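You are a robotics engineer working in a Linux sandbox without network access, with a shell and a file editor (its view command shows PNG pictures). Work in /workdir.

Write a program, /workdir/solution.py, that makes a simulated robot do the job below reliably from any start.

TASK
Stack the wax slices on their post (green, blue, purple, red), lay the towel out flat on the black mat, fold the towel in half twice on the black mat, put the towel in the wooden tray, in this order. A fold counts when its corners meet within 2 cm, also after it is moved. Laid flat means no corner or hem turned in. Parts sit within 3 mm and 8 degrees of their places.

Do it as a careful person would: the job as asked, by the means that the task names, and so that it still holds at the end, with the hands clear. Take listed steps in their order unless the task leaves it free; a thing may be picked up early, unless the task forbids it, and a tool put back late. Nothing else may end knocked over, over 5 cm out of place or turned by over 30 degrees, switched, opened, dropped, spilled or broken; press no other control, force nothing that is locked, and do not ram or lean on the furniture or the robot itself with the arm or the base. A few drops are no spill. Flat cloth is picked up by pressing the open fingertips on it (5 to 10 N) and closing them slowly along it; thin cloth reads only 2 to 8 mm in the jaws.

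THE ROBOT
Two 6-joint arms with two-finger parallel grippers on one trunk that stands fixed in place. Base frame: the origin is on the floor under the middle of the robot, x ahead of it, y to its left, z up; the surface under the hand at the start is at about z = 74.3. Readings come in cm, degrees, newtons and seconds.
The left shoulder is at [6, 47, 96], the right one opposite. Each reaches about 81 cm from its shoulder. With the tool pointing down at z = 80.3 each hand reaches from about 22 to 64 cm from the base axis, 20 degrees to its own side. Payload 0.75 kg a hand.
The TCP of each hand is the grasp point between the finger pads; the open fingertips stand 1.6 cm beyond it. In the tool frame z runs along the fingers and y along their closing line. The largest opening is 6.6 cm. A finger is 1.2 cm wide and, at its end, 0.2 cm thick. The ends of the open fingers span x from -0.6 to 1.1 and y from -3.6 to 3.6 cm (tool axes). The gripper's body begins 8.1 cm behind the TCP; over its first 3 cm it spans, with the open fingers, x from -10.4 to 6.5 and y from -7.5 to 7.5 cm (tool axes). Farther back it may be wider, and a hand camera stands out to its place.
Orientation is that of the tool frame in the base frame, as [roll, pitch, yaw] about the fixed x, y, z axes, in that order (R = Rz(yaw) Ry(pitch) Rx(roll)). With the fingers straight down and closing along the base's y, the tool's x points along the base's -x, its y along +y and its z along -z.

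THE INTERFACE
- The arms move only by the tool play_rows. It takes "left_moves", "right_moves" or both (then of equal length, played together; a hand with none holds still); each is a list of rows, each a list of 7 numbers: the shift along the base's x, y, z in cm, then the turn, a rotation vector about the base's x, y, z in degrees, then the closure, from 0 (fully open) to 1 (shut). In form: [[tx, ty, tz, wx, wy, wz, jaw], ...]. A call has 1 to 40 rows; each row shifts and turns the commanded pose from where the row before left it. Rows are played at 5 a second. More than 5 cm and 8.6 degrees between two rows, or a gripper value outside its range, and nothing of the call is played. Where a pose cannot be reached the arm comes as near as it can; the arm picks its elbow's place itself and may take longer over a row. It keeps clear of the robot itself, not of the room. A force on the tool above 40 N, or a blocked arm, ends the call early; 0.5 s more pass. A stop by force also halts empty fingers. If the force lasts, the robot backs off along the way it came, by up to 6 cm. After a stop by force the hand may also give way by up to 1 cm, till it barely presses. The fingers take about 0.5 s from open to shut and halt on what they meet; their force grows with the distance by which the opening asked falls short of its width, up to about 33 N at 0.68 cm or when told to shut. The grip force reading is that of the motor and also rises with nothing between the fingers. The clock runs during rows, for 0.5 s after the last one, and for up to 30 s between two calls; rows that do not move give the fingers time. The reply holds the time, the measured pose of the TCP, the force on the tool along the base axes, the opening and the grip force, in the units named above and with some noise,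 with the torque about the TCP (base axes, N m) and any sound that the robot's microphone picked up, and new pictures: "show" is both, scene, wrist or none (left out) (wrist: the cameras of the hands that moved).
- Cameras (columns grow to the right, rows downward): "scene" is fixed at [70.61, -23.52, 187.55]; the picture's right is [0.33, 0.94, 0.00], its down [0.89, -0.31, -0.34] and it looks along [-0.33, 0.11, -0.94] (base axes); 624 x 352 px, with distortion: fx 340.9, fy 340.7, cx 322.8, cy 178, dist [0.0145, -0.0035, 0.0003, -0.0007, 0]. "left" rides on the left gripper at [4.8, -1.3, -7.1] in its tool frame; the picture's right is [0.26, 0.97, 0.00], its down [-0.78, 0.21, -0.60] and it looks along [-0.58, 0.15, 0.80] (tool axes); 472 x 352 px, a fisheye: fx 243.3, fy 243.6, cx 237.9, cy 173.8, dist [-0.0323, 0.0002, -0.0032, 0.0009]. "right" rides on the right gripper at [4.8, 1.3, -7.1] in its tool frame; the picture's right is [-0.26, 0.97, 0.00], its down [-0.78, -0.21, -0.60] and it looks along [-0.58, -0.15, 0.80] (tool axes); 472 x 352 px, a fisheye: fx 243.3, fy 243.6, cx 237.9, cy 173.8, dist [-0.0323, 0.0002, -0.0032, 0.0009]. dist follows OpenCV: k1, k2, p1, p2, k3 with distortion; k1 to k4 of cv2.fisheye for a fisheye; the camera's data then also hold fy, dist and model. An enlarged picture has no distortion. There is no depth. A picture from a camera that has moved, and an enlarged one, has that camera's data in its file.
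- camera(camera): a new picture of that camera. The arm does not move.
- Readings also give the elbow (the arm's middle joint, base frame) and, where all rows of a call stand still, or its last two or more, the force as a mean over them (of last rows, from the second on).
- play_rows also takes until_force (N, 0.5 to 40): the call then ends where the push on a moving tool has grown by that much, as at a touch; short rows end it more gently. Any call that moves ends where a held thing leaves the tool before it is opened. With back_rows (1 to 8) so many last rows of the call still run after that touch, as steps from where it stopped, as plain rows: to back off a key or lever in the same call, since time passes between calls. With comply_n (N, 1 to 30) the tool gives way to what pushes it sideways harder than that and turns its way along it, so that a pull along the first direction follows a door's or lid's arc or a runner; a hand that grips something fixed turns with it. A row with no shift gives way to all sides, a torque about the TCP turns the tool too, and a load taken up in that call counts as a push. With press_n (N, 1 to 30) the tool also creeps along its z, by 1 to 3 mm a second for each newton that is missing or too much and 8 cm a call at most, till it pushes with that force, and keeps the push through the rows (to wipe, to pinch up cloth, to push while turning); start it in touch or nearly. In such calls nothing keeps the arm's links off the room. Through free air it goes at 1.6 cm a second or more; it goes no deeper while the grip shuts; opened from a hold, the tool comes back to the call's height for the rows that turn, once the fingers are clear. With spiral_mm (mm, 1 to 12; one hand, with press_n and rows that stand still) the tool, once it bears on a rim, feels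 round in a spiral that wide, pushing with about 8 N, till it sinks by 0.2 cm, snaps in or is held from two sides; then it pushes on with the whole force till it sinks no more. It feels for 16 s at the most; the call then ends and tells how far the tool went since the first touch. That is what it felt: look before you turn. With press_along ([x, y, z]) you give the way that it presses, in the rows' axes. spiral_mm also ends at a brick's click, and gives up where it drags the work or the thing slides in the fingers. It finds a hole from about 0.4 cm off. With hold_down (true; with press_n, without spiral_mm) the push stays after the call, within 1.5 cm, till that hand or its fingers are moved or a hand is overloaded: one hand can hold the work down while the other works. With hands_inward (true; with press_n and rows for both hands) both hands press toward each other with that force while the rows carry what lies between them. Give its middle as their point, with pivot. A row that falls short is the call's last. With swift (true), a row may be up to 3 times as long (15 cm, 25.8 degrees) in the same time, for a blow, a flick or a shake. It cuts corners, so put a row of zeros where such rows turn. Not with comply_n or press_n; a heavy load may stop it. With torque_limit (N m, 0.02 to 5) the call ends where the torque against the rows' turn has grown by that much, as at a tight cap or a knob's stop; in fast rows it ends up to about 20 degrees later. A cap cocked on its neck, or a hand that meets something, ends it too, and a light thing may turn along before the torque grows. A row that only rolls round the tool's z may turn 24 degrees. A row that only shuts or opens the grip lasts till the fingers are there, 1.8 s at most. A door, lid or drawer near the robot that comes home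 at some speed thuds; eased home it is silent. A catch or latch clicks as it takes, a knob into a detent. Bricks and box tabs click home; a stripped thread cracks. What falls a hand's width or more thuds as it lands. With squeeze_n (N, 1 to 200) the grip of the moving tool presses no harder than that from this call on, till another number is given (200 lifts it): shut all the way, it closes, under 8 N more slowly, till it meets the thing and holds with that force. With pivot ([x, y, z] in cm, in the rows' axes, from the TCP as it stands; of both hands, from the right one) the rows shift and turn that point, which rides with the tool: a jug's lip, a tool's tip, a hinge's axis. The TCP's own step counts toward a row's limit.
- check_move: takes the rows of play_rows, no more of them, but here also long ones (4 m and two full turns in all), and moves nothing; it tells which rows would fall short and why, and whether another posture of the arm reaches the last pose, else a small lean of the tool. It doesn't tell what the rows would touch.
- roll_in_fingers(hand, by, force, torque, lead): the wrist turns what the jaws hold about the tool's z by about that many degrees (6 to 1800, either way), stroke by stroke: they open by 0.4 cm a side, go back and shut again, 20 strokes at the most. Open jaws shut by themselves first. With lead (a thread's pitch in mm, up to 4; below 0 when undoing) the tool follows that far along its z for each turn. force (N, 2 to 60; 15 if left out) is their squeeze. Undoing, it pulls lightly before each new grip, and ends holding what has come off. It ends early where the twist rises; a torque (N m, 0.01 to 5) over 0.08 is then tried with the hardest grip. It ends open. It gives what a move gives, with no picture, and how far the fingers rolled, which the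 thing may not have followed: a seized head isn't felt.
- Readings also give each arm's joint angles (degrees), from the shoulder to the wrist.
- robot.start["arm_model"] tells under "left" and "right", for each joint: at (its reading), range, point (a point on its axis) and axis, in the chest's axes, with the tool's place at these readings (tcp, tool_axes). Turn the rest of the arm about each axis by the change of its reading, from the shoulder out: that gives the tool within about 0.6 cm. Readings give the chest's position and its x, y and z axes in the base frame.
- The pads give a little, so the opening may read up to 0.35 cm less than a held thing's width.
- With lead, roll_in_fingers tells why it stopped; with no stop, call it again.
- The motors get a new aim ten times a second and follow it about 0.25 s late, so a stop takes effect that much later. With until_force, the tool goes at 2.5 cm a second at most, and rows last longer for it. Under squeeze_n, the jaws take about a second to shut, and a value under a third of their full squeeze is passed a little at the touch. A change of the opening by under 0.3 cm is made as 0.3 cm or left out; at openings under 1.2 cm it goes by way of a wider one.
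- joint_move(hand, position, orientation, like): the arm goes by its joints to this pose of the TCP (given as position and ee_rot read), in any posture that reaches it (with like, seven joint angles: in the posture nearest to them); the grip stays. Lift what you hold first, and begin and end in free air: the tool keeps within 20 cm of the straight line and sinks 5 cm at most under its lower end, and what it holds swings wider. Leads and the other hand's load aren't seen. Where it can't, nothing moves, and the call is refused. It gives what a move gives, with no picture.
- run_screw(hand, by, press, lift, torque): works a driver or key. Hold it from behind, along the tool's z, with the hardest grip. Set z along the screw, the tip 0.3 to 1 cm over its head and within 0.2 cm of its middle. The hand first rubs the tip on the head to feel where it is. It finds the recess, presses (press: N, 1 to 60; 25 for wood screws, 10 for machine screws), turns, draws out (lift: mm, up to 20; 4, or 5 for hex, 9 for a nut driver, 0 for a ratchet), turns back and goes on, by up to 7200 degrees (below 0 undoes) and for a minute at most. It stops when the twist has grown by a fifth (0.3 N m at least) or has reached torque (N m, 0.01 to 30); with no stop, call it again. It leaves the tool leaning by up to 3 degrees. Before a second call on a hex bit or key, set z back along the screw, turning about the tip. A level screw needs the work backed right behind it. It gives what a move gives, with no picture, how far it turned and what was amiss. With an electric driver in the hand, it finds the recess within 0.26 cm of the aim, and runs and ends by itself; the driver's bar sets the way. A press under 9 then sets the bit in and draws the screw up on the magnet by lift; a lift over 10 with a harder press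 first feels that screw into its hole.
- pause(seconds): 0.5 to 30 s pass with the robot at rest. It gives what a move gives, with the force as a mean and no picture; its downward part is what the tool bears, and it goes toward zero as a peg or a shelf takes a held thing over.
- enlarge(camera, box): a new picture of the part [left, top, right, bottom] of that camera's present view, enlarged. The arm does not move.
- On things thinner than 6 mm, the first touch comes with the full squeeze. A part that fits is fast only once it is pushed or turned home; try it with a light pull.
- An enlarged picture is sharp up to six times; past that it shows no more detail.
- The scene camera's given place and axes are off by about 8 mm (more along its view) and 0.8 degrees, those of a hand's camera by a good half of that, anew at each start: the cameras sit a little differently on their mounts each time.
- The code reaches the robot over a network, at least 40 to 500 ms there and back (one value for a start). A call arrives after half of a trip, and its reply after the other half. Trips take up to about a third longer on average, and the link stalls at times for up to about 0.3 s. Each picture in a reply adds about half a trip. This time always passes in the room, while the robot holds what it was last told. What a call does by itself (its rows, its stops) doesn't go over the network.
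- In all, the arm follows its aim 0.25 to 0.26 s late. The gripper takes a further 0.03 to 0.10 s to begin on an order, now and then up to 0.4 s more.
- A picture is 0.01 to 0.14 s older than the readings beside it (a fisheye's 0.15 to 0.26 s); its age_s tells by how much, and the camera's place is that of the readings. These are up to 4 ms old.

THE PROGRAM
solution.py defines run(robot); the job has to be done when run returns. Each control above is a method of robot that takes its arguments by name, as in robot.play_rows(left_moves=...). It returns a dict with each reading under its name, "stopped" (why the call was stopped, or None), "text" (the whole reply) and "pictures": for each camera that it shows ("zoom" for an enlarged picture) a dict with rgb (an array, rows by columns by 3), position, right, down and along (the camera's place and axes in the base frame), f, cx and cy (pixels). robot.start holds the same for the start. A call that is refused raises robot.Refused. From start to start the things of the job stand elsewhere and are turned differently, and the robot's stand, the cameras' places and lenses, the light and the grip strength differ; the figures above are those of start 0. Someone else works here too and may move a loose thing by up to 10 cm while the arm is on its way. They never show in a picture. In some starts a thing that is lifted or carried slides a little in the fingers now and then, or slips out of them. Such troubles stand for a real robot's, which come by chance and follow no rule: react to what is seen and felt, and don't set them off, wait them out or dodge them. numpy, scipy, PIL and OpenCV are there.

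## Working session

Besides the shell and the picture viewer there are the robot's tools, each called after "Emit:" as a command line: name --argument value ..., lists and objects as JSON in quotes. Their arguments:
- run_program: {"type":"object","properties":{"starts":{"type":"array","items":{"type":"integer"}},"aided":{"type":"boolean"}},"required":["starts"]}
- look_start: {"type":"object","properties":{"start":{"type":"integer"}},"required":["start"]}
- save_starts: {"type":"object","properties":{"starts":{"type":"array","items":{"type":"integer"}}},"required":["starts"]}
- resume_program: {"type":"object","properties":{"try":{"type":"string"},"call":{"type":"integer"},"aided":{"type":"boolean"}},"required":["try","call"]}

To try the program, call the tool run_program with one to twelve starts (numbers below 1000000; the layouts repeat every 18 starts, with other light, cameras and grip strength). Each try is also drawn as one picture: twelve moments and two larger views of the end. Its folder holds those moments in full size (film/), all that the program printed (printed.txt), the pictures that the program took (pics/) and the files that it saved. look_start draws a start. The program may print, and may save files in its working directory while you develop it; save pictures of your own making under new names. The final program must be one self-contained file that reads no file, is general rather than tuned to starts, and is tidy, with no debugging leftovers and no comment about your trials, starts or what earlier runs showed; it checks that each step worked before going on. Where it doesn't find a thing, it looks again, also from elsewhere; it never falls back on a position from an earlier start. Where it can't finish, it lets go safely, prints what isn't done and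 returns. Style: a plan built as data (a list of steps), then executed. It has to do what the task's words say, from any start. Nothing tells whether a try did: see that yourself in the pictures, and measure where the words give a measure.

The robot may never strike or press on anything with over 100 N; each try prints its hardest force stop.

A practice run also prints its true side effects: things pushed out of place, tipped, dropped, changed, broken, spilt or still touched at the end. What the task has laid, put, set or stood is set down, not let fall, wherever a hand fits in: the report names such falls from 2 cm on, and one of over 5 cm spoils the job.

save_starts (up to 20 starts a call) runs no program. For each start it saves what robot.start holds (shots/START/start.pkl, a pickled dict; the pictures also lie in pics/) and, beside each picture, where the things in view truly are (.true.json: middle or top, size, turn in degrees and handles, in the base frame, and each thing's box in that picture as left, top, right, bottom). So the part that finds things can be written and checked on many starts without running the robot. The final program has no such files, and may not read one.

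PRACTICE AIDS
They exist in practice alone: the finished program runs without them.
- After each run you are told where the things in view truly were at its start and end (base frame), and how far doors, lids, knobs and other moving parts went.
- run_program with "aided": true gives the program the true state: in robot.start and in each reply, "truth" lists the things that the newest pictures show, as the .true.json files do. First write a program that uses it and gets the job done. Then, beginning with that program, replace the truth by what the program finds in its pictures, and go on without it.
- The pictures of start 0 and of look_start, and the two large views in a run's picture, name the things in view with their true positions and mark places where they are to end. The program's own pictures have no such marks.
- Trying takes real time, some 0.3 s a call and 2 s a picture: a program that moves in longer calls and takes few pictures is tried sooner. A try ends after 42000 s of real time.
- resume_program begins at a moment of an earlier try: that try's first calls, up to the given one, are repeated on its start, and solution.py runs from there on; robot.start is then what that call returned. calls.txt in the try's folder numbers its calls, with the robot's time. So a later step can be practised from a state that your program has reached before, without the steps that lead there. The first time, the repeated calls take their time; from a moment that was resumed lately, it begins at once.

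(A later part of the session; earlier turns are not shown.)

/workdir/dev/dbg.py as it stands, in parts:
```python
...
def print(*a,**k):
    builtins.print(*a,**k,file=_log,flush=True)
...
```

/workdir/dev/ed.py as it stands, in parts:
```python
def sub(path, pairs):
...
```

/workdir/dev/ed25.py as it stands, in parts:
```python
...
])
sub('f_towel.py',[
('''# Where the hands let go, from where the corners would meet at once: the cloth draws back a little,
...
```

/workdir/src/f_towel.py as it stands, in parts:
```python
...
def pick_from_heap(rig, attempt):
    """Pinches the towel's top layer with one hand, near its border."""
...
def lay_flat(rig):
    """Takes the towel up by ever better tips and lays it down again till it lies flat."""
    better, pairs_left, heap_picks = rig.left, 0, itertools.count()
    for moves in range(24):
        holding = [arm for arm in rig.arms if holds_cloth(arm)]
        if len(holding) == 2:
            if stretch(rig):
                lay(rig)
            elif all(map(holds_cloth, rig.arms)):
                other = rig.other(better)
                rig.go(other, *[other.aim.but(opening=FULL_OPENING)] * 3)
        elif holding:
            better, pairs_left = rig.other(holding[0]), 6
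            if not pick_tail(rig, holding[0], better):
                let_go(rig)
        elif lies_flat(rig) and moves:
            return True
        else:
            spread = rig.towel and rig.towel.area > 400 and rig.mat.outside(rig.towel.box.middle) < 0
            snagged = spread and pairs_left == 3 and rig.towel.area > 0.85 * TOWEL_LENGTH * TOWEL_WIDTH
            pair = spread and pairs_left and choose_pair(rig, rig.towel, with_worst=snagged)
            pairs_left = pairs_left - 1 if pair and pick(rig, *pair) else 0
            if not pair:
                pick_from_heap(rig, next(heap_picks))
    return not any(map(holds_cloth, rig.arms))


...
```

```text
PULL 35.585843488357085 41.39807754842847
TAUT 41.39807754842847
LAY
FLAT? [37.29 27.09] 66 585 [(37.4, -14.1, True), (61.7, -26.1, np.False_), (62.9, 11.1, False), (55.8, 16.7, True)]
PAIR [([55.8, 16.7], 0.0, 90), ([37.4, -14.1], 0.0, 85)]
CORRECT left [55.83 16.68] [55.46 16.36]
CORRECT right [ 37.42 -14.1 ] [ 37.39 -14.05]
HOLD 0 left [ 0.36 -2.63] [ 0.18 -0.98] 0.26
HOLD 0 right [2.6  0.82] [0.98 0.2 ] 0.24
PULL 30.802454808529543 34.29622483127248
TAUT 34.29622483127248
LAY
FLAT? [37.11 28.63] 89 998 [(34.1, -25.4, True), (62.4, -25.0, True), (63.0, 11.4, True), (34.6, 10.9, True)]
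CYCLE 3 3.5 True lays 4 time 229

start 114: the program ran to its end; ended at 634 s after 301 calls; force stops 0; side effects: none; picture: runs/037_start114/film.png
truly, at the start (base frame, cm): stepped ring post middle [34.8, 27.1, 78.7], turned -86.0 degrees; wax ring slice middle [38.6, 43.4, 74.6], turned 118.0 degrees; wax ring slice middle [30.4, 45.9, 74.6], turned -50.0 degrees; wax ring slice middle [38.2, 37.3, 74.6], turned 42.0 degrees; wax ring slice middle [26.5, 22.1, 74.6], turned 29.0 degrees; towel middle [54.8, 32.9, 76.0], its own corners [[47.0, 42.4, 78.3], [47.1, 25.7, 79.6], [64.0, 23.8, 78.2], [63.8, 42.7, 74.7]], 38% lying open; black mat top [48.5, -5.0, 74.3], turned -90.0 degrees; wooden tray top [46.3, -43.1, 74.5], turned -86.0 degrees; washing tub middle [55.0, 32.9, 76.5], turned -88.0 degrees
truly, at the end (base frame, cm): stepped ring post middle [34.8, 27.1, 78.7], turned -86.0 degrees; wax ring slice middle [38.6, 43.4, 74.6], turned 118.0 degrees; wax ring slice middle [30.4, 45.9, 74.6], turned -50.0 degrees; wax ring slice middle [38.2, 37.3, 74.6], turned 42.0 degrees; wax ring slice middle [26.5, 22.1, 74.6], turned 29.0 degrees; towel middle [44.2, -9.6, 74.6], its own corners [[29.5, 8.6, 75.0], [56.6, 8.1, 75.8], [57.4, -26.4, 75.4], [30.7, -26.7, 74.9]], 99% lying open; black mat top [48.5, -5.0, 74.3], turned -90.0 degrees; wooden tray top [46.3, -43.4, 74.5], turned -87.0 degrees; wooden tray middle [46.3, -43.4, 75.2], turned -87.0 degrees; red tape gun middle [44.9, 78.5, 76.9], turned 10.0 degrees
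E 1 3.5 True lays 3 time 134
CORRECT left [58.12 10.52] [58.04 10.5 ]
CORRECT right [ 57.06 -25.68] [ 56.97 -25.4 ]
HOLD 0 left [-1.93 -2.14] [-0.7  -0.72] 0.24
HOLD 0 right [-2.24  1.84] [-0.83  0.56] 0.24
LEANS left [20. 16.  0. 21.]
LEANS right [  0. -16.   0.  21.]
TARGET [30.24 10.42] [31.16 10.6 ]
TARGET [ 28.64 -25.36] None
LEANS left [20. 16.  0. 21.]
LEANS right [  0. -16.   0.  21.]
FLAT? [37.05 15.26] 87 508 [(29.1, -25.2, True), (43.1, -26.3, True), (44.7, 10.3, True), (30.9, 11.8, True)]
CORRECT left [40.43 15.45] [40.49 15.44]
HOLD 0 left [ 0.82 -2.55] [ 0.43 -0.9 ] 0.28
PULL 35.246453718631535 40.50429591962538
TAUT 40.50429591962538
LAY
FLAT? [41.03 19.7 ] 88 427 [(36.3, -16.3, True), (52.9, -29.1, False), (55.8, -28.7, True), (56.7, 2.6, False), (55.7, 11.8, np.False_), (41.6, 2.1, True)]
PAIR [([55.7, 11.8], 0.0, 65), ([36.3, -16.3], 0.0, 90)]
CORRECT left [55.69 11.84] [55.2 12.4]
CORRECT right [ 36.3  -16.25] [ 36.47 -16.08]
HOLD 0 left [-0.65 -2.79] [-0.1  -0.99] 0.28
HOLD 0 right [2.58 0.71] [0.97 0.24] 0.24
PULL 29.214427317308505 33.58505130081221
TAUT 33.58505130081221
LAY
FLAT? [36.84 28.34] -88 974 [(30.7, -26.1, True), (58.2, -25.6, True), (57.6, 9.0, True), (29.1, 10.2, True)]
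CYCLE 2 0.001 True lays 2 time 103
CORRECT left [57.55  8.99] [57.04  8.76]
CORRECT right [ 58.15 -25.59] [ 58.55 -25.48]
HOLD 0 left [-2.01 -1.8 ] [-0.76 -0.65] 0.24
HOLD 0 right [-2.15  2.  ] [-0.71  0.7 ] 0.24
LEANS left [22. 16. -0. 21.]
LEANS right [ -0. -16.   0.  21.]
TARGET [29.11 10.2 ] [29.19 10.1 ]
TARGET [ 30.7  -26.13] [ 31.26 -25.81]
LEANS left [22. 16. -0. 21.]
LEANS right [ -0. -16.   0.  21.]
FLAT? [37.59 14.2 ] -88 493 [(30.8, -26.2, True), (44.0, -26.4, True), (43.3, 9.8, True), (29.4, 11.0, True)]
CORRECT left [36.7  12.41] [36.84 12.36]
HOLD 0 left [ 1.49 -2.32] [ 0.51 -0.86] 0.24
PULL 33.07349017829685 40.98105397383808
TAUT 40.98105397383808
LAY
FLAT? [44.13 21.31] -87 525 [(35.5, -16.8, True), (55.8, -31.2, False), (54.4, 12.8, False), (34.1, -3.2, True)]
PAIR [([34.1, -3.2], 0.0, 85), ([55.8, -31.2], 3.5, 43)]
CORRECT left [34.14 -3.21] [34.16 -3.33]
CORRECT right [ 55.79 -31.16] [ 54.6  -31.33]
HOLD 0 left [ 2.8  -0.72] [ 1.   -0.08] 0.28
HOLD 0 right [-0.88  6.38] [0.15 0.99] 0.4
PULL 26.19797320672943 29.44158407166616
PULL 26.19797320672943 29.234132047632972
TAUT 29.234132047632972
LAY
FLAT? [36.39 28.55] -88 964 [(30.7, -27.3, True), (58.0, -27.0, True), (56.9, 7.8, True), (29.6, 8.5, True)]
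CYCLE 3 3.5 True lays 2 time 100

start 115: the program ran to its end; ended at 651 s after 321 calls; force stops 0; side effects: none; picture: runs/037_start115/film.png
truly, at the start (base frame, cm): stepped ring post middle [28.7, 19.0, 78.7], turned -78.0 degrees; wax ring slice middle [34.4, 41.5, 74.6], turned 149.0 degrees; wax ring slice middle [37.3, 30.6, 74.6], turned -170.0 degrees; wax ring slice middle [31.5, 33.7, 74.6], turned -9.0 degrees; wax ring slice middle [39.8, 22.0, 74.6], turned -68.0 degrees; towel middle [56.2, 27.8, 76.0], its own corners [[50.4, 38.6, 78.3], [47.3, 22.1, 79.6], [63.6, 17.0, 78.2], [66.9, 35.7, 74.7]], 38% lying open; black mat top [48.5, -10.0, 74.3], turned -90.0 degrees; wooden tray top [53.3, -49.6, 74.5], turned -71.0 degrees; washing tub middle [56.4, 27.8, 76.5], turned -99.0 degrees
truly, at the end (base frame, cm): stepped ring post middle [28.7, 19.0, 78.7], turned -78.0 degrees; wax ring slice middle [34.4, 41.5, 74.6], turned 149.0 degrees; wax ring slice middle [37.3, 30.6, 74.6], turned -170.0 degrees; wax ring slice middle [31.5, 33.7, 74.6], turned -9.0 degrees; wax ring slice middle [39.8, 22.0, 74.6], turned -68.0 degrees; towel middle [43.3, -11.3, 74.6], its own corners [[58.4, 6.7, 74.7], [30.3, 6.6, 74.6], [29.2, -28.8, 74.6], [56.7, -28.6, 75.6]], 100% lying open; black mat top [48.5, -10.0, 74.3], turned -90.0 degrees; wooden tray top [53.3, -49.7, 74.5], turned -72.0 degrees; red tape gun middle [44.9, 73.5, 76.9], turned 10.0 degrees; wooden tray middle [53.3, -49.7, 75.2], turned -72.0 degrees
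, 8.3, True), (28.9, 9.2, True)]
CORRECT left [41.14  4.27] [41.12  4.23]
HOLD 0 left [ 1.38 -2.32] [ 0.48 -0.87] 0.24
PULL 27.7310345662721 42.11646392577313
TAUT 42.11646392577313
LAY
FLAT? [43.45 20.67] -89 524 [(36.3, -19.1, True), (51.9, -30.7, False), (53.7, -33.6, False), (55.5, 9.9, False), (35.8, -6.7, True)]
PAIR [([35.8, -6.7], 0.0, 89), ([53.7, -33.6], 0.001, 42)]
CORRECT left [35.84 -6.69] [35.53 -6.86]
CORRECT right [ 53.75 -33.56] [ 52.38 -32.91]
HOLD 0 left [ 3.01 -0.42] [ 0.99 -0.16] 0.28
HOLD 0 right [0.84 2.64] [0.38 0.92] 0.0
CORRECT right [ 52.38 -32.91] [ 53.14 -33.58]
HOLD 1 right [1.03 3.17] [0.38 0.92] 0.28
PULL 27.09366541205912 33.149701942856005
TAUT 33.149701942856005
LAY
FLAT? [37.2  28.44] -89 981 [(29.6, -28.1, True), (57.8, -26.8, True), (56.6, 7.8, True), (29.2, 8.2, True)]
CYCLE 2 0.001 True lays 2 time 105
CORRECT left [56.6   7.84] [56.19  7.68]
CORRECT right [ 57.78 -26.84] [ 57.86 -26.39]
HOLD 0 left [-1.71 -2.05] [-0.64 -0.76] 0.24
HOLD 0 right [-2.11  1.7 ] [-0.76  0.65] 0.24
LEANS left [ 20.    13.03 -12.36  13.69]
LEANS right [  0.   -11.44 -12.83  20.52]
TARGET [29.2  8.2] [28.63  7.26]
TARGET [ 29.63 -28.12] [ 30.96 -27.96]
LEANS left [20.    4.56 12.83 20.52]
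LEANS right [ 0.  8.  0. 14.]
FLAT? [37.14 14.13] -87 484 [(30.3, -28.0, True), (44.3, -28.6, True), (42.7, 7.6, True), (28.5, 8.1, True)]
CORRECT left [38.01  7.01] [38.01  6.98]
HOLD 0 left [ 1.22 -2.24] [ 0.56 -0.83] 0.24
PULL 30.596739926045206 42.65908963055288
TAUT 42.65908963055288
LAY
FLAT? [43.74 22.01] -88 523 [(36.8, -20.1, True), (53.0, -33.4, True), (56.8, -31.5, True), (54.6, 10.7, False), (33.6, -3.7, True)]
PAIR [([33.6, -3.7], 0.0, 84), ([53.0, -33.4], 0.0, 93)]
CORRECT left [33.59 -3.7 ] [33.52 -3.87]
CORRECT right [ 52.99 -33.41] [ 52.13 -32.47]
HOLD 0 left [ 2.7  -0.74] [ 0.99 -0.16] 0.28
HOLD 0 right [0.85 2.7 ] [0.21 0.98] 0.28
PULL 29.287948443464764 34.39122814281465
TAUT 34.39122814281465
LAY
FLAT? [37.26 28.06] -89 942 [(29.7, -26.8, True), (57.7, -28.6, True), (57.3, 5.3, True), (29.2, 8.6, True)]
PAIR [([29.2, 8.6], 0.0, 80), ([29.7, -26.8], 0.0, 88)]
CORRECT left [29.18  8.6 ] [28.94  8.38]
CORRECT right [ 29.7 -26.8] [ 29.78 -26.62]
HOLD 0 left [ 1.79 -2.19] [ 0.53 -0.85] 0.24
HOLD 0 right [1.95 1.66] [0.76 0.65] 0.32
PULL 30.796467526687813 33.738522264344155
TAUT 33.738522264344155
LAY
FLAT? [37.01 29.16] 88 989 [(28.5, -28.6, True), (56.8, -28.7, True), (58.3, 7.4, True), (29.9, 7.2, True)]
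CYCLE 3 3.5 True lays 3 time 133

start 116: the program ran to its end; ended at 983 s after 378 calls; force stops 0; side effects: none; picture: runs/037_start116/film.png
truly, at the start (base frame, cm): stepped ring post middle [34.1, 28.8, 78.7], turned -85.0 degrees; wax ring slice middle [28.9, 42.5, 74.6], turned 179.0 degrees; wax ring slice middle [38.4, 51.4, 74.6], turned 84.0 degrees; wax ring slice middle [34.7, 40.7, 74.6], turned -142.0 degrees; wax ring slice middle [30.6, 50.2, 74.6], turned 107.0 degrees; towel middle [54.2, 36.4, 76.0], its own corners [[45.7, 45.3, 78.3], [47.1, 28.6, 79.6], [64.2, 28.0, 78.2], [62.4, 46.9, 74.7]], 38% lying open; black mat top [48.5, 0.0, 74.3], turned -90.0 degrees; wooden tray top [43.8, -38.3, 74.5], turned -90.0 degrees; washing tub middle [54.4, 36.4, 76.5], turned -83.0 degrees
truly, at the end (base frame, cm): stepped ring post middle [34.1, 28.8, 78.7], turned -85.0 degrees; wax ring slice middle [28.9, 42.5, 74.6], turned 179.0 degrees; wax ring slice middle [38.4, 51.4, 74.6], turned 84.0 degrees; wax ring slice middle [34.7, 40.7, 74.6], turned -142.0 degrees; wax ring slice middle [30.6, 50.2, 74.6], turned 107.0 degrees; towel middle [43.4, -2.3, 74.6], its own corners [[29.9, -21.5, 74.6], [57.6, -19.7, 75.4], [56.4, 15.5, 75.7], [28.7, 14.4, 74.6]], 100% lying open; black mat top [48.5, 0.0, 74.3], turned -90.0 degrees; wooden tray top [43.8, -38.3, 74.5], turned -90.0 degrees; wooden tray middle [43.8, -38.3, 75.2], turned -90.0 degrees; red tape gun middle [44.9, 83.5, 76.9], turned 10.0 degrees; washing tub middle [54.4, 36.4, 76.5], turned -83.0 degrees
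3.1, -22.5, np.False_), (57.8, 18.0, True), (56.2, 19.5, True), (36.2, 7.2, True)]
PAIR [([36.2, 7.2], 0.0, 88), ([53.1, -22.5], 3.5, 63)]
CORRECT left [36.18  7.18] [36.35  6.92]
CORRECT right [ 53.08 -22.52] [ 52.84 -23.07]
HOLD 0 left [ 2.89 -0.61] [ 0.98 -0.21] 0.26
HOLD 0 right [0.78 6.38] [0.28 0.96] 0.38
PULL 27.388416857542918 35.48992686118898
TAUT 35.48992686118898
CORRECT right [ 34.69 -16.35] [ 34.98 -16.85]
HOLD 0 right [0.92 2.7 ] [0.36 0.93] 0.32
PULL 34.56726633578859 41.40676828146935
TAUT 41.40676828146935
LAY
FLAT? [40.82 23.73] 89 530 [(55.4, -23.8, True), (57.0, 16.7, np.False_), (33.9, 1.5, True), (32.7, -7.9, True)]
PAIR [([57.0, 16.7], 0.0, 65), ([32.7, -7.9], 0.0, 82)]
CORRECT left [57.   16.67] [57.23 16.79]
CORRECT right [32.69 -7.9 ] [33.12 -7.86]
HOLD 0 left [-1.84 -1.9 ] [-0.81 -0.59] 0.26
HOLD 0 right [ 2.44 -0.07] [ 1.   -0.02] 0.22
PULL 29.735895886235213 35.93882915064354
TAUT 35.93882915064354
LAY
FLAT? [32.73 28.32] 83 616 [(31.4, -12.9, True), (59.6, -16.5, True), (60.8, 11.6, True), (55.5, 17.0, np.False_), (34.6, 3.2, False)]
PAIR [([31.4, -12.9], 0.0, 84), ([59.6, -16.5], 0.0, 78)]
CORRECT left [ 31.37 -12.95] [ 32.11 -13.44]
CORRECT right [ 59.6  -16.45] [ 59.65 -16.38]
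HOLD 0 left [2.1 1.6] [0.8 0.6] 0.26
HOLD 0 right [-1.06  2.26] [-0.16  0.99] 0.26
PULL 22.793731944040122 25.397708401299518
TAUT 25.397708401299518
CORRECT left [36.11 22.09] [36.47 22.14]
HOLD 0 left [-0.64 -2.78] [-0.82 -0.57] 0.42
PULL 39.96849502671726 41.66153899580379
TAUT 41.66153899580379
LAY
FLAT? [40.94 22.32] 89 441 [(34.1, -8.5, True), (56.0, -22.4, False), (56.6, 18.3, False), (34.4, 5.2, True)]
PAIR [([56.6, 18.3], 3.5, 35), ([34.1, -8.5], 0.0, 84)]
CORRECT left [56.57 18.32] [56.28 18.3 ]
CORRECT right [34.05 -8.48] [34.35 -8.44]
HOLD 0 left [-1.48 -6.25] [-0.05 -1.  ] 0.32
HOLD 0 right [2.7  0.66] [1.   0.08] 0.29
PULL 26.985496597690695 34.57795623444091
TAUT 34.57795623444091
LAY
FLAT? [35.91 28.22] 82 924 [(30.2, -17.4, True), (57.1, -20.9, True), (63.3, 14.3, True), (37.6, 16.9, True)]
PAIR [([63.3, 14.3], 0.0, 83), ([57.1, -20.9], 0.0, 83)]
CORRECT left [63.27 14.31] [63.55 13.53]
CORRECT right [ 57.11 -20.88] [ 57.66 -20.94]
HOLD 0 left [-1.95 -2.03] [-0.66 -0.75] 0.26
HOLD 0 right [-1.79  2.27] [-0.65  0.76] 0.26
PULL 29.989764754335265 32.980673368008546
TAUT 32.980673368008546
LAY
FLAT? [37.38 28.62] -89 1000 [(29.6, -22.0, True), (57.9, -20.4, True), (56.9, 15.6, True), (28.7, 14.4, True)]
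CYCLE 1 3.5 True lays 6 time 379

start 117: the program ran to its end; ended at 687 s after 280 calls; force stops 0; side effects: none; picture: runs/037_start117/film.png
truly, at the start (base frame, cm): stepped ring post middle [30.8, 18.9, 78.7], turned -132.0 degrees; wax ring slice middle [38.1, 30.1, 74.6], turned -156.0 degrees; wax ring slice middle [30.9, 28.8, 74.6], turned 58.0 degrees; wax ring slice middle [34.5, 39.4, 74.6], turned 14.0 degrees; wax ring slice middle [27.7, 34.8, 74.6], turned 117.0 degrees; towel middle [55.3, 30.0, 76.0], its own corners [[49.2, 40.8, 78.3], [46.4, 24.2, 79.6], [62.8, 19.4, 78.2], [65.8, 38.1, 74.7]], 38% lying open; black mat top [48.5, -10.0, 74.3], turned -90.0 degrees; wooden tray top [46.7, -50.5, 74.5], turned -104.0 degrees; washing tub middle [55.5, 30.0, 76.5], turned -98.0 degrees; red tape gun middle [44.9, 73.5, 76.9], turned 10.0 degrees
truly, at the end (base frame, cm): stepped ring post middle [30.8, 18.9, 78.7], turned -132.0 degrees; wax ring slice middle [38.1, 30.1, 74.6], turned -156.0 degrees; wax ring slice middle [30.9, 28.8, 74.6], turned 58.0 degrees; wax ring slice middle [34.5, 39.4, 74.6], turned 14.0 degrees; wax ring slice middle [27.7, 34.8, 74.6], turned 117.0 degrees; towel middle [44.0, -10.1, 74.6], its own corners [[28.9, -28.6, 74.6], [56.9, -27.5, 75.0], [58.5, 6.8, 74.7], [31.5, 6.9, 74.6]], 99% lying open; black mat top [48.5, -10.0, 74.3], turned -90.0 degrees; wooden tray top [46.7, -50.5, 74.5], turned -104.0 degrees; red tape gun middle [44.9, 73.5, 76.9], turned 10.0 degrees; wooden tray middle [46.7, -50.5, 75.2], turned -104.0 degrees
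truly, parts that move: white carton right bottom flap turns from 90 (shut) to 0 (open) degrees: -0 at the start, -0 to -0 on the way, -0 at the end
0.0, 84)]
CORRECT left [55.84  5.81] None
CORRECT right [ 56.59 -27.97] [ 56.85 -27.46]
HOLD 0 left [-1.69 -2.16] [-0.64 -0.77] 0.28
HOLD 0 right [-1.54  2.27] [-0.57  0.82] 0.28
PULL 28.619744090918974 35.13728840817521
TAUT 35.13728840817521
LAY
FLAT? [36.74 27.73] 82 919 [(29.9, -26.1, True), (56.0, -29.5, np.False_), (61.4, 2.3, True), (34.3, 10.1, True)]
PAIR [([34.3, 10.1], 0.0, 89), ([29.9, -26.1], 0.0, 78)]
CORRECT left [34.31 10.07] [34.34  9.65]
CORRECT right [ 29.86 -26.08] [ 30.18 -25.73]
HOLD 0 left [ 1.71 -2.21] [ 0.6 -0.8] 0.22
HOLD 0 right [2.23 1.85] [0.83 0.56] 0.25
PULL 30.915886804218328 33.60927586890033
TAUT 33.60927586890033
LAY
FLAT? [36.83 29.03] -90 992 [(30.0, -27.7, True), (56.9, -27.7, True), (57.0, 8.1, True), (29.1, 7.6, True)]
CYCLE 1 3.5 True lays 4 time 213
CORRECT left [56.99  8.14] [57.22  7.73]
CORRECT right [ 56.93 -27.72] [ 57.45 -27.82]
HOLD 0 left [-1.81 -2.31] [-0.7  -0.71] 0.25
HOLD 0 right [-1.71  2.05] [-0.62  0.79] 0.25
LEANS left [22. -0.  0. 21.]
LEANS right [ 0.  8.  0. 14.]
TARGET [29.14  7.57] [29.48  7.05]
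TARGET [ 30.   -27.72] [ 29.74 -27.46]
LEANS left [22. -0.  0. 21.]
LEANS right [ 0.  8.  0. 14.]
FLAT? [37.01 15.23] -90 509 [(30.1, -27.7, np.False_), (43.6, -27.4, True), (43.1, 8.7, True), (29.5, 7.9, True)]
CORRECT left [38.54  5.05] [38.61  4.95]
HOLD 0 left [ 1.98 -2.27] [ 0.6 -0.8] 0.25
PULL 28.597321442664047 41.064452765727665
TAUT 41.064452765727665
LAY
FLAT? [42.87 21.61] -89 526 [(36.2, -19.6, True), (56.5, -33.2, False), (56.1, 9.5, False), (36.5, -6.7, True)]
PAIR [([36.5, -6.7], 0.0, 90), ([56.5, -33.2], 0.001, 60)]
CORRECT left [36.48 -6.71] [36.74 -6.99]
CORRECT right [ 56.49 -33.22] [ 56.08 -33.89]
HOLD 0 left [ 2.93 -0.48] [ 0.99 -0.14] 0.28
HOLD 0 right [-0.42  2.69] [0.08 1.  ] 0.0
CORRECT right [ 56.08 -33.89] [ 57.39 -34.43]
HOLD 1 right [-1.45  3.1 ] [-0.58  0.82] 0.39
PULL 28.012138216943384 32.73304373086794
TAUT 32.73304373086794
LAY
FLAT? [37.76 28.72] -84 953 [(32.7, -28.4, True), (59.6, -28.7, True), (56.5, 6.1, True), (28.3, 6.1, True)]
PAIR [([28.3, 6.1], 0.0, 88), ([32.7, -28.4], 0.0, 82)]
CORRECT left [28.31  6.12] [28.43  5.94]
CORRECT right [ 32.66 -28.39] [ 32.87 -28.39]
HOLD 0 left [ 2.22 -1.85] [ 0.73 -0.68] 0.25
HOLD 0 right [1.69 2.14] [0.61 0.79] 0.25
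PULL 30.17102381832285 33.853083032284346
TAUT 33.853083032284346
LAY
FLAT? [37.23 28.21] 87 963 [(28.7, -28.4, True), (57.1, -27.0, True), (58.2, 7.5, True), (31.7, 7.4, True)]
CYCLE 2 0.001 True lays 3 time 168

start 118: the program ran to its end; ended at 683 s after 290 calls; force stops 0; side effects: none; picture: runs/037_start118/film.png
truly, at the start (base frame, cm): stepped ring post middle [29.2, 25.4, 78.7], turned -85.0 degrees; wax ring slice middle [38.6, 33.3, 74.6], turned 136.0 degrees; wax ring slice middle [34.9, 17.5, 74.6], turned -54.0 degrees; wax ring slice middle [29.0, 41.6, 74.6], turned 6.0 degrees; wax ring slice middle [29.2, 33.3, 74.6], turned -96.0 degrees; towel middle [55.4, 30.4, 76.0], its own corners [[51.7, 42.1, 78.3], [45.6, 26.5, 79.6], [60.7, 18.5, 78.2], [67.4, 36.2, 74.7]], 38% lying open; black mat top [48.5, -10.0, 74.3], turned -90.0 degrees; wooden tray top [40.3, -49.1, 74.5], turned -82.0 degrees; washing tub middle [55.6, 30.3, 76.5], turned -109.0 degrees; red tape gun middle [44.9, 73.5, 76.9], turned 10.0 degrees
truly, at the end (base frame, cm): stepped ring post middle [29.2, 25.4, 78.7], turned -85.0 degrees; wax ring slice middle [38.6, 33.3, 74.6], turned 136.0 degrees; wax ring slice middle [34.9, 17.5, 74.6], turned -54.0 degrees; wax ring slice middle [29.0, 41.6, 74.6], turned 6.0 degrees; wax ring slice middle [29.2, 33.3, 74.6], turned -96.0 degrees; towel middle [42.8, -10.0, 74.6], its own corners [[56.3, 8.7, 75.4], [28.6, 7.6, 75.1], [30.0, -28.1, 74.6], [57.7, -26.6, 75.1]], 100% lying open; black mat top [48.5, -10.0, 74.3], turned -90.0 degrees; wooden tray top [40.3, -49.1, 74.5], turned -82.0 degrees; wooden tray middle [40.3, -49.1, 75.2], turned -82.0 degrees; red tape gun middle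 [44.9, 73.5, 76.9], turned 10.0 degrees
5]
CORRECT right [ 35.81 -13.77] [ 36.13 -13.67]
HOLD 0 left [-1.08 -6.75] [-0.02 -1.  ] 0.31
HOLD 0 right [2.46 0.39] [0.99 0.16] 0.25
PULL 27.358994724903162 33.8019022388575
TAUT 33.8019022388575
LAY
FLAT? [37.16 28.28] 81 809 [(31.5, -21.8, True), (59.5, -27.3, True), (58.6, 7.0, True), (41.8, 12.8, True)]
PAIR [([41.8, 12.8], 0.0, 87), ([31.5, -21.8], 0.0, 90)]
CORRECT left [41.85 12.79] [41.51 12.44]
CORRECT right [ 31.54 -21.82] [ 31.73 -21.8 ]
HOLD 0 left [ 1.14 -2.55] [ 0.52 -0.85] 0.25
HOLD 0 right [2.24 1.53] [0.91 0.41] 0.25
PULL 31.14004444927499 33.50056432100328
TAUT 33.50056432100328
LAY
FLAT? [37.22 28.24] 89 978 [(29.2, -26.9, True), (57.1, -29.0, True), (58.3, 6.6, True), (30.2, 9.2, True)]
CYCLE 1 3.5 True lays 4 time 222
CORRECT left [58.35  6.63] [58.39  6.78]
CORRECT right [ 57.12 -29.01] [ 57.44 -28.43]
HOLD 0 left [-1.96 -1.91] [-0.65 -0.76] 0.22
HOLD 0 right [-1.85  2.26] [-0.65  0.76] 0.25
LEANS left [26. 24.  0. 21.]
LEANS right [  0. -16.   0.  21.]
TARGET [30.21  9.23] [30.19  8.72]
TARGET [ 29.21 -26.91] [ 29.63 -27.11]
LEANS left [26. 24.  0. 21.]
LEANS right [  0. -16.   0.  21.]
FLAT? [37.31 14.31] 87 492 [(28.6, -25.7, True), (41.7, -28.6, True), (44.1, 7.9, True), (30.2, 9.5, True)]
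CORRECT left [40.82  8.17] None
HOLD 0 left [ 1.5  -2.33] [ 0.5  -0.87] 0.0
CORRECT left [40.82  8.17] [39.66  7.15]
HOLD 1 left [ 1.78 -2.98] [ 0.5  -0.87] 0.25
PULL 29.908556178814898 40.82602342692203
TAUT 40.82602342692203
LAY
FLAT? [40.79 21.76] 90 513 [(37.0, -20.7, True), (54.0, -33.5, True), (56.1, -33.1, True), (57.6, 7.4, False), (35.7, -7.7, True)]
PAIR [([57.6, 7.4], 0.001, 43), ([37.0, -20.7], 0.0, 88)]
CORRECT left [57.61  7.4 ] [57.83  8.38]
CORRECT right [ 37.02 -20.67] [ 37.07 -20.75]
HOLD 0 left [-1.56 -2.6 ] [-0.55 -0.84] 0.31
HOLD 0 right [2.74 0.64] [0.99 0.15] 0.25
PULL 31.414904165360497 34.7232458758656
TAUT 34.7232458758656
LAY
FLAT? [45.   20.91] 54 547 [(31.4, -29.7, False), (57.4, -26.8, True), (63.3, -17.4, True), (57.5, 7.5, False)]
PAIR [([57.5, 7.5], 0.001, 11), ([57.4, -26.8], 0.0, 96)]
CORRECT left [57.48  7.52] [58.82  7.42]
CORRECT right [ 57.43 -26.84] [ 57.7 -26.4]
HOLD 0 left [-0.76 -3.25] [-0.35 -0.94] 0.31
HOLD 0 right [-2.54  1.59] [-0.84  0.54] 0.28
PULL 29.251233440370232 30.47241372872072
PULL 29.251233440370232 30.20040969866476
TAUT 30.20040969866476
LAY
FLAT? [36.52 29.02] -88 988 [(29.9, -28.1, True), (57.9, -27.3, True), (56.9, 8.7, True), (28.9, 7.8, True)]
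CYCLE 2 0.001 True lays 3 time 158

start 119: the program ran to its end; ended at 699 s after 315 calls; force stops 0; side effects: none; picture: runs/037_start119/film.png
truly, at the start (base frame, cm): stepped ring post middle [45.0, 28.4, 78.7], turned -83.0 degrees; wax ring slice middle [49.3, 47.6, 74.6], turned 131.0 degrees; wax ring slice middle [41.1, 38.4, 74.6], turned 164.0 degrees; wax ring slice middle [38.9, 48.8, 74.6], turned 139.0 degrees; wax ring slice middle [46.8, 40.9, 74.6], turned -125.0 degrees; towel middle [67.8, 37.3, 76.0], its own corners [[59.1, 46.0, 78.3], [60.8, 29.3, 79.6], [77.9, 29.1, 78.2], [75.7, 47.9, 74.7]], 38% lying open; black mat top [58.5, 0.0, 74.3], turned -90.0 degrees; wooden tray top [56.6, -41.0, 74.5], turned -77.0 degrees
truly, at the end (base frame, cm): stepped ring post middle [45.0, 28.4, 78.7], turned -83.0 degrees; wax ring slice middle [49.3, 47.6, 74.6], turned 131.0 degrees; wax ring slice middle [41.1, 38.4, 74.6], turned 164.0 degrees; wax ring slice middle [38.9, 48.8, 74.6], turned 139.0 degrees; wax ring slice middle [46.8, 40.9, 74.6], turned -125.0 degrees; towel middle [52.1, -2.4, 74.6], its own corners [[39.3, 16.3, 74.6], [66.6, 14.3, 74.7], [65.6, -19.7, 74.8], [37.9, -19.6, 75.2]], 99% lying open; black mat top [58.5, 0.0, 74.3], turned -90.0 degrees; wooden tray top [56.5, -41.4, 74.5], turned -78.0 degrees; wooden tray middle [56.5, -41.4, 75.2], turned -78.0 degrees
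 right [32. 24.  0. 14.]
FLAT? [36.69 14.35] -90 488 [(41.3, -20.8, True), (53.6, -21.3, True), (52.8, 15.2, True), (38.8, 15.5, True)]
CORRECT left [44.63 14.37] [44.74 14.46]
HOLD 0 left [ 1.59 -2.32] [ 0.54 -0.84] 0.27
PULL 33.40226923956831 40.72862337547697
TAUT 40.72862337547697
LAY
FLAT? [40.26 21.68] -85 519 [(48.2, -11.8, True), (64.8, -22.2, True), (63.5, 18.5, False), (59.6, 16.1, False), (43.0, 3.2, True)]
PAIR [([43.0, 3.2], 0.0, 87), ([64.8, -22.2], 0.0, 74)]
CORRECT left [43.    3.23] [43.04  2.91]
CORRECT right [ 64.83 -22.2 ] [ 64.85 -21.61]
HOLD 0 left [ 2.99 -0.54] [ 1.   -0.02] 0.28
HOLD 0 right [0.01 2.96] [0.2  0.98] 0.38
PULL 28.36069728503939 33.6060679256555
TAUT 33.6060679256555
LAY
FLAT? [36.56 27.83] -83 927 [(45.6, -21.2, True), (70.8, -16.8, True), (67.4, 18.4, True), (40.7, 14.5, True)]
PAIR [([40.7, 14.5], 0.0, 77), ([45.6, -21.2], 0.0, 95)]
CORRECT left [40.7  14.45] [40.63 14.1 ]
CORRECT right [ 45.61 -21.22] [ 45.95 -20.7 ]
HOLD 0 left [ 1.99 -1.6 ] [ 0.84 -0.55] 0.24
HOLD 0 right [1.54 2.18] [0.58 0.82] 0.28
PULL 30.926162408278643 36.36583409638426
TAUT 36.36583409638426
LAY
FLAT? [36.73 29.14] 88 982 [(39.6, -20.9, True), (67.7, -21.2, True), (68.8, 13.6, True), (40.6, 15.5, True)]
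CYCLE 1 3.5 True lays 3 time 141
CORRECT left [68.8  13.56] [68.88 12.71]
CORRECT right [ 67.69 -21.15] [ 67.89 -21.15]
HOLD 0 left [-1.66 -2.26] [-0.49 -0.87] 0.24
HOLD 0 right [-1.43  2.9 ] [-0.1   0.99] 0.31
LEANS left [42. 24.  0. 21.]
LEANS right [ 26.    26.97 -12.36  13.69]
TARGET [40.64 15.46] [41.5  15.01]
TARGET [ 39.56 -20.85] [ 39.03 -20.38]
LEANS left [42. 40.  0. 21.]
LEANS right [ 26.    26.97 -12.36  13.69]
FLAT? [36.09 14.69] 85 490 [(38.4, -17.8, False), (40.9, -20.8, False), (52.4, -22.0, True), (55.0, 14.1, True), (41.0, 15.2, True)]
CORRECT left [47.15 14.35] [47.25 14.17]
HOLD 0 left [ 1.16 -2.81] [ 0.32 -0.95] 0.25
PULL 32.02591287224571 40.2412720170363
TAUT 40.2412720170363
LAY
FLAT? [40.89 18.18] 87 462 [(64.4, -23.7, True), (66.5, 17.5, False), (50.1, 5.2, True), (47.8, -9.7, True)]
PAIR [([66.5, 17.5], 0.001, 38), ([47.8, -9.7], 0.0, 96)]
CORRECT left [66.51 17.54] [67.69 17.35]
CORRECT right [47.84 -9.72] [47.97 -9.38]
HOLD 0 left [-0.29 -3.19] [-0.1 -1. ] 0.21
HOLD 0 right [2.94 0.37] [1.   0.06] 0.27
PULL 29.083162956463543 33.18379199002902
TAUT 33.18379199002902
LAY
FLAT? [36.55 28.31] 89 958 [(38.2, -19.3, True), (66.3, -19.5, True), (66.9, 14.6, True), (39.7, 16.9, True)]
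CYCLE 2 0.001 True lays 2 time 104
```

```bash
cd /workdir/runs; grep -h CYCLE 037_start*/printed.txt | sort -k3,3 -k2,2 | awk '{print $2,$3,$4,$6,$8}' | tr '\n' ';'; echo; python3 - <<'E'
import glob,re
res={}
for f in glob.glob('/workdir/runs/037_start*/printed.txt'):
    L=open(f).read().split('\n')
    for i,l in enumerate(L):
        if l.startswith('PAIR'):
            d=re.findall(r'\], ([\d.]+), (\d+)\)',l); kind=max(float(a) for a,b in d)
            nxt=next((m for m in L[i+1:] if m.startswith('FLAT?')),None)
            seg=L[i+1:L.index(nxt,i)] if nxt else []
            direct=sum(m.startswith('TAUT') for m in seg)==1 and 'LAY' in seg
            if nxt: res.setdefault(kind,[]).append((int(re.search(r'\] -?\d+ (\d+)',nxt)[1]) if direct else 0))
for k,v in res.items(): print(k,len(v),sum(a>780 for a in v),sorted(v))
E
```

```text
2 0.001 True 2 103;2 0.001 True 2 104;2 0.001 True 2 105;2 0.001 True 2 110;2 0.001 True 3 142;2 0.001 True 3 158;2 0.001 True 3 167;2 0.001 True 3 168;2 0.001 True 4 196;0 3.5 True 2 113;0 3.5 True 2 116;0 3.5 True 2 118;0 3.5 True 2 94;0 3.5 True 3 148;0 3.5 True 3 174;0 3.5 True 3 209;0 3.5 True 3 212;0 3.5 True 4 202;0 3.5 True 6 292;0 3.5 True 6 374;0 3.5 True 8 557;1 3.5 False 7 457;1 3.5 True 2 116;1 3.5 True 3 134;1 3.5 True 3 141;1 3.5 True 3 146;1 3.5 True 4 178;1 3.5 True 4 213;1 3.5 True 4 218;1 3.5 True 4 222;1 3.5 True 5 197;1 3.5 True 6 264;1 3.5 True 6 379;3 3.5 True 2 100;3 3.5 True 3 133;3 3.5 True 3 198;3 3.5 True 4 196;3 3.5 True 4 229;3 3.5 True 6 323;
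0.0 56 48 [0, 0, 0, 0, 0, 0, 616, 772, 805, 807, 815, 870, 890, 919, 927, 929, 941, 942, 949, 953, 954, 957, 957, 963, 966, 967, 968, 968, 972, 972, 974, 974, 974, 976, 978, 981, 982, 982, 982, 983, 986, 987, 988, 988, 988, 989, 991, 992, 992, 994, 998, 998, 998, 999, 1000, 1002]
3.5 31 11 [0, 0, 0, 0, 0, 0, 0, 0, 358, 362, 424, 501, 679, 682, 710, 762, 766, 773, 778, 780, 809, 848, 875, 892, 902, 924, 957, 963, 964, 964, 972]
0.001 8 7 [547, 859, 942, 953, 958, 977, 981, 988]
```

```bash
cd /workdir/runs; grep -h "^HOLD" 037_start*/printed.txt | awk '{printf "%.2f\n", $NF}' | sort -n | uniq -c | awk '{printf "%s:%s ", $2,$1}'; echo; cd /workdir; cp dev/src_024/f_towel.py src/f_towel.py; cd dev; python3 - <<'E'
from ed import sub
sub('f_towel.py',[
("""                pick_from_heap(rig, next(heap_picks))
    return False
""","""                pick_from_heap(rig, next(heap_picks))
    return not any(map(holds_cloth, rig.arms))
"""),
])
E
diff -r src_024 ../src; python3 - <<'E'
# durations of the press calls in heap picks of batch 029/027
import glob,re
import numpy as np
for r in sorted(glob.glob('/workdir/runs/029_start*')):
    C=[l.split() for l in open(r+'/calls.txt') if l[0].isdigit()]
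    t=np.array([float(c[1]) for c in C]); k=[c[3] for c in C]; out=[]
    for i in range(1,len(k)-9):
        if k[i-1:i+8]==['enlarge','camera','play_rows','camera']+['play_rows']*5:
            out.append((round(t[i+6]-t[i+5],1), 'T' if k[i+8]=='play_rows' and k[i+9]=='enlarge' and t[i+8]-t[i+7]>6 else '-'))
    print(r[-3:],' '.join(f'{a}{b}' for a,b in out[:40]))
E
```

```text
0.00:14 0.03:1 0.06:1 0.16:1 0.18:1 0.20:2 0.21:1 0.22:26 0.24:84 0.25:49 0.26:37 0.27:10 0.28:27 0.29:5 0.30:1 0.31:5 0.32:7 0.34:2 0.35:1 0.36:6 0.38:7 0.39:2 0.40:3 0.41:2 0.42:2 0.43:1 0.44:2 0.45:5 0.46:1 0.48:1 0.50:2 0.55:1 0.56:1 0.57:1 0.60:1 0.62:1 0.67:1 0.70:2 0.76:1 0.78:1 0.80:1 
diff -r src_024/e_slices.py ../src/e_slices.py
98c98
<     heights = np.arange(0.3, POST_HEIGHT + SLICE_HEIGHT, 0.1)
---
>     heights = np.arange(0.3, POST_HEIGHT + 3.5, 0.1)
257c257,260
<     """Takes a slice to its step from the table, or from where it is stuck on the post."""
---
>     """Takes a slice to its step from the table, or from where it is stuck on the post.
> 
>     One that hangs cocked on the post's tip is only gripped, to be put aside and taken anew.
>     """
269,271c272,274
<         base = rig.post + TOUCH * UP
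<         grip = upright_at(arm, base + height * UP, 5.2)
<         hover(rig, {arm: grip}, POST_HEIGHT + 1 - height)
---
>         base, level = rig.post + TOUCH * UP, min(height, POST_HEIGHT - 1.2)
>         grip = upright_at(arm, base + level * UP, 5.2)
>         hover(rig, {arm: grip}, POST_HEIGHT + 2 - level)
272a276,277
>         if level < height:
>             return False
diff -r src_024/f_towel.py ../src/f_towel.py
333c333
<     return False
---
>     return not any(map(holds_cloth, rig.arms))
132 2.9-
133 6.9- 2.9- 3.3- 3.2T 3.4T 6.9T 2.9- 6.8T
134 6.8- 2.9- 2.9- 3.3T
135 6.8- 6.8- 6.9- 3.5T 6.8T 3.0T 6.8- 6.8- 6.8- 6.8T 6.8T 3.2T 6.8- 6.8- 2.8T 3.2T 6.8- 3.6T 3.1- 6.8- 6.8- 3.3T 6.8- 6.9T 2.7T 2.8T 2.8T 3.3T 2.2T 6.8- 6.8- 3.0T 3.2T 3.2T 3.0- 6.8T 3.2T 6.8- 6.9T 3.3T
136 6.9- 3.0- 2.9- 3.0- 3.2T 3.3T 6.9- 3.2T 2.9- 6.9- 2.7- 2.8-
137 2.7- 3.3-
138 
139 6.8- 2.2- 2.2- 2.8- 3.4- 3.0T 3.2T 3.2T 3.1T
140 7.0- 7.1- 7.1T 7.1T 7.0- 2.4- 7.1- 3.1T
141 6.8-
142 3.6- 2.9- 3.5T 3.3- 3.3- 7.2- 7.2T 3.2T 2.5T 3.4T 3.3- 7.1- 3.3T 7.1- 7.1- 3.5T 3.1- 7.1T 3.5- 3.5T 7.2- 7.1T 3.1- 2.9- 3.1T 7.1- 7.2- 7.1- 7.1- 3.7T 7.1- 3.8T 7.1T 3.5T 7.2- 7.1- 7.1- 7.1- 3.5T 3.6T
143 7.1- 3.1- 7.1- 3.0T 3.8-
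```

```bash
cd /workdir/runs; cat 0*/log.txt 0*/printed.txt 2>/dev/null | grep -a "^HOLD" | awk '{ if ($NF+0<0.215) printf "%.2f\n", $NF}' | sort -n | uniq -c | awk '{printf "%s:%s ", $2,$1}'; echo; grep -h -B3 -A6 "^HOLD.* 0.0[36]$" 037_start*/printed.txt | cut -c1-150
```

```text
-3.77:1 -3.46:1 -3.38:1 -3.23:1 -3.08:1 -3.04:1 -2.87:1 -2.73:1 -2.66:1 -2.59:1 -2.56:1 -2.54:1 -2.53:1 -2.52:1 -2.48:1 -2.47:2 -2.45:1 -2.39:1 -2.38:1 -2.34:1 -2.33:1 -2.32:2 -2.31:1 -2.27:1 -2.24:2 -2.23:1 -2.20:1 -2.19:1 -2.18:2 -2.16:1 -2.15:2 -2.14:1 -2.13:1 -2.08:1 -2.07:2 -2.05:1 -2.04:1 -2.01:1 -1.94:1 -1.82:3 -1.67:1 -1.22:1 -1.17:1 -1.08:2 -1.07:1 -1.04:1 -0.97:1 -0.87:1 -0.85:1 -0.74:1 -0.69:1 -0.54:1 -0.53:1 -0.52:1 -0.48:1 -0.44:1 -0.39:1 -0.37:1 -0.32:1 -0.22:1 -0.15:1 -0.14:1 -0.13:1 -0.11:1 -0.01:1 0.00:155 0.02:1 0.03:2 0.04:2 0.06:1 0.08:1 0.10:1 0.11:1 0.12:2 0.13:1 0.14:4 0.15:5 0.16:7 0.17:9 0.18:7 0.19:5 0.20:28 0.21:29 
CORRECT left [35.36  7.97] [35.69  7.42]
CORRECT right [ 63.12 -14.83] [ 63.9 -14.8]
HOLD 0 left [ 2.65 -0.32] [1. 0.] 0.26
HOLD 0 right [-3.69  5.42] [-0.61  0.79] 0.06
CORRECT right [ 63.9 -14.8] [ 64.06 -14.14]
HOLD 1 right [-3.84  5.51] [-0.61  0.79] 0.45
PULL 26.081638274300197 27.553267537780346
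PULL 26.081638274300197 27.365580210849007
TAUT 27.365580210849007
CORRECT left [39.18 15.87] [39.45 16.3 ]
--
CORRECT left [44.03  7.16] [44.07  6.79]
CORRECT right [ 66.45 -19.9 ] [ 67.49 -19.93]
HOLD 0 left [2.87 0.07] [ 0.99 -0.11] 0.22
HOLD 0 right [-2.66  5.67] [-0.46  0.89] 0.03
CORRECT right [ 67.49 -19.93] [ 67.81 -19.13]
HOLD 1 right [-2.72  6.11] [-0.29  0.96] 0.7
PULL 26.051679784557685 28.578430518084478
PULL 26.051679784557685 28.37141771307836
TAUT 28.37141771307836
CORRECT left [45.33 17.52] [45.35 17.33]
```

```bash
cd /workdir; ls; ls dev | head -100; wc -l src/*.py; grep -n "THINNEST_PINCH" src/*.py
```

```text
__pycache__
dev
pics
runs
shots
solution.py
src
start0
all_a.pkl
all_b.pkl
build.sh
camerr.py
chain.py
clothonly.py
col.py
dbg.py
dbgmove.py
e1.py
e10.py
e11.py
e12.py
e13.py
e14.py
e15.py
e16.py
e17.py
e2.py
e3.py
e4.py
e5.py
e6.py
e7.py
e8.py
e9.py
ed.py
ed21.py
ed22.py
ed23.py
ed24.py
ed25.py
f1.py
final.py
final_022.py
final_023.py
final_024.py
fitmodel.py
fric.py
keys.py
lays.py
lib.py
m.png
m0.png
m1.png
m121.png
mk_peer.py
mkkeys.py
mkres2.py
mkresume.py
mock.py
mont.py
nocloth.py
noring.py
pin.py
pl.py
pnp.pkl
pnp.py
res.py
resume.py
show.py
show2.py
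src_010
src_011
src_013
src_014
src_015
src_016
src_017
src_018
src_019
src_020
src_021
src_023
src_024
sum.py
t16.py
t29.py
t58.py
t_al.py
t_al2.py
t_al3.py
t_all.py
t_all2.py
t_b.py
t_b2.py
t_b3.py
t_c.py
t_cal.py
t_ev.py
t_ev2.py
t_ev3.py
t_ev4.py
t_f1.py
t_f2.py
t_ff.py
t_fi.py
t_fi2.py
t_fi3.py
t_fold.py
  161 src/a_geom.py
  309 src/b_arms.py
  165 src/c_calib.py
  109 src/d_outline.py
  127 src/d_tips.py
  287 src/e_slices.py
  537 src/f_towel.py
   61 src/g_plan.py
 1756 total
src/f_towel.py:11:THINNEST_PINCH, THICKEST_PINCH = 0.06, 1.35
src/f_towel.py:15:    return arm.command.opening == 0 and arm.reading.opening > THINNEST_PINCH
```

```bash
cd /workdir; diff -r dev/src_024 src; cat dev/final.py
```

```text
diff -r dev/src_024/e_slices.py src/e_slices.py
98c98
<     heights = np.arange(0.3, POST_HEIGHT + SLICE_HEIGHT, 0.1)
---
>     heights = np.arange(0.3, POST_HEIGHT + 3.5, 0.1)
257c257,260
<     """Takes a slice to its step from the table, or from where it is stuck on the post."""
---
>     """Takes a slice to its step from the table, or from where it is stuck on the post.
> 
>     One that hangs cocked on the post's tip is only gripped, to be put aside and taken anew.
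>     """
269,271c272,274
<         base = rig.post + TOUCH * UP
<         grip = upright_at(arm, base + height * UP, 5.2)
<         hover(rig, {arm: grip}, POST_HEIGHT + 1 - height)
---
>         base, level = rig.post + TOUCH * UP, min(height, POST_HEIGHT - 1.2)
>         grip = upright_at(arm, base + level * UP, 5.2)
>         hover(rig, {arm: grip}, POST_HEIGHT + 2 - level)
272a276,277
>         if level < height:
>             return False
diff -r dev/src_024/f_towel.py src/f_towel.py
333c333
<     return False
---
>     return not any(map(holds_cloth, rig.arms))
import glob,re
s=''.join(open(f).read() for f in sorted(glob.glob('/workdir/src/*.py')))
s=re.sub(r'^ *(if towel:|for pinch in pinches:)\n *print\("[A-Z]+\??",.*\n','',s,flags=re.M)
s=re.sub(r'^ *print\("[A-Z]+\??",.*\n','',s,flags=re.M)
s=s.replace('        self.reply = reply\n','')
s=re.sub(r'^ *self\.force = .*\n','',s,flags=re.M)
doc='''"""Stacks the wax slices on their post, lays the towel flat, folds it twice and puts it in the tray.

The job is the list of steps PLAN at the end of the file. Each step has a check by sight, and the plan goes
back as far as it has to when a check fails. Lengths are in centimetres and angles in degrees, in the base frame.
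"""

'''
open('/workdir/solution.py','w').write(doc+s)
```

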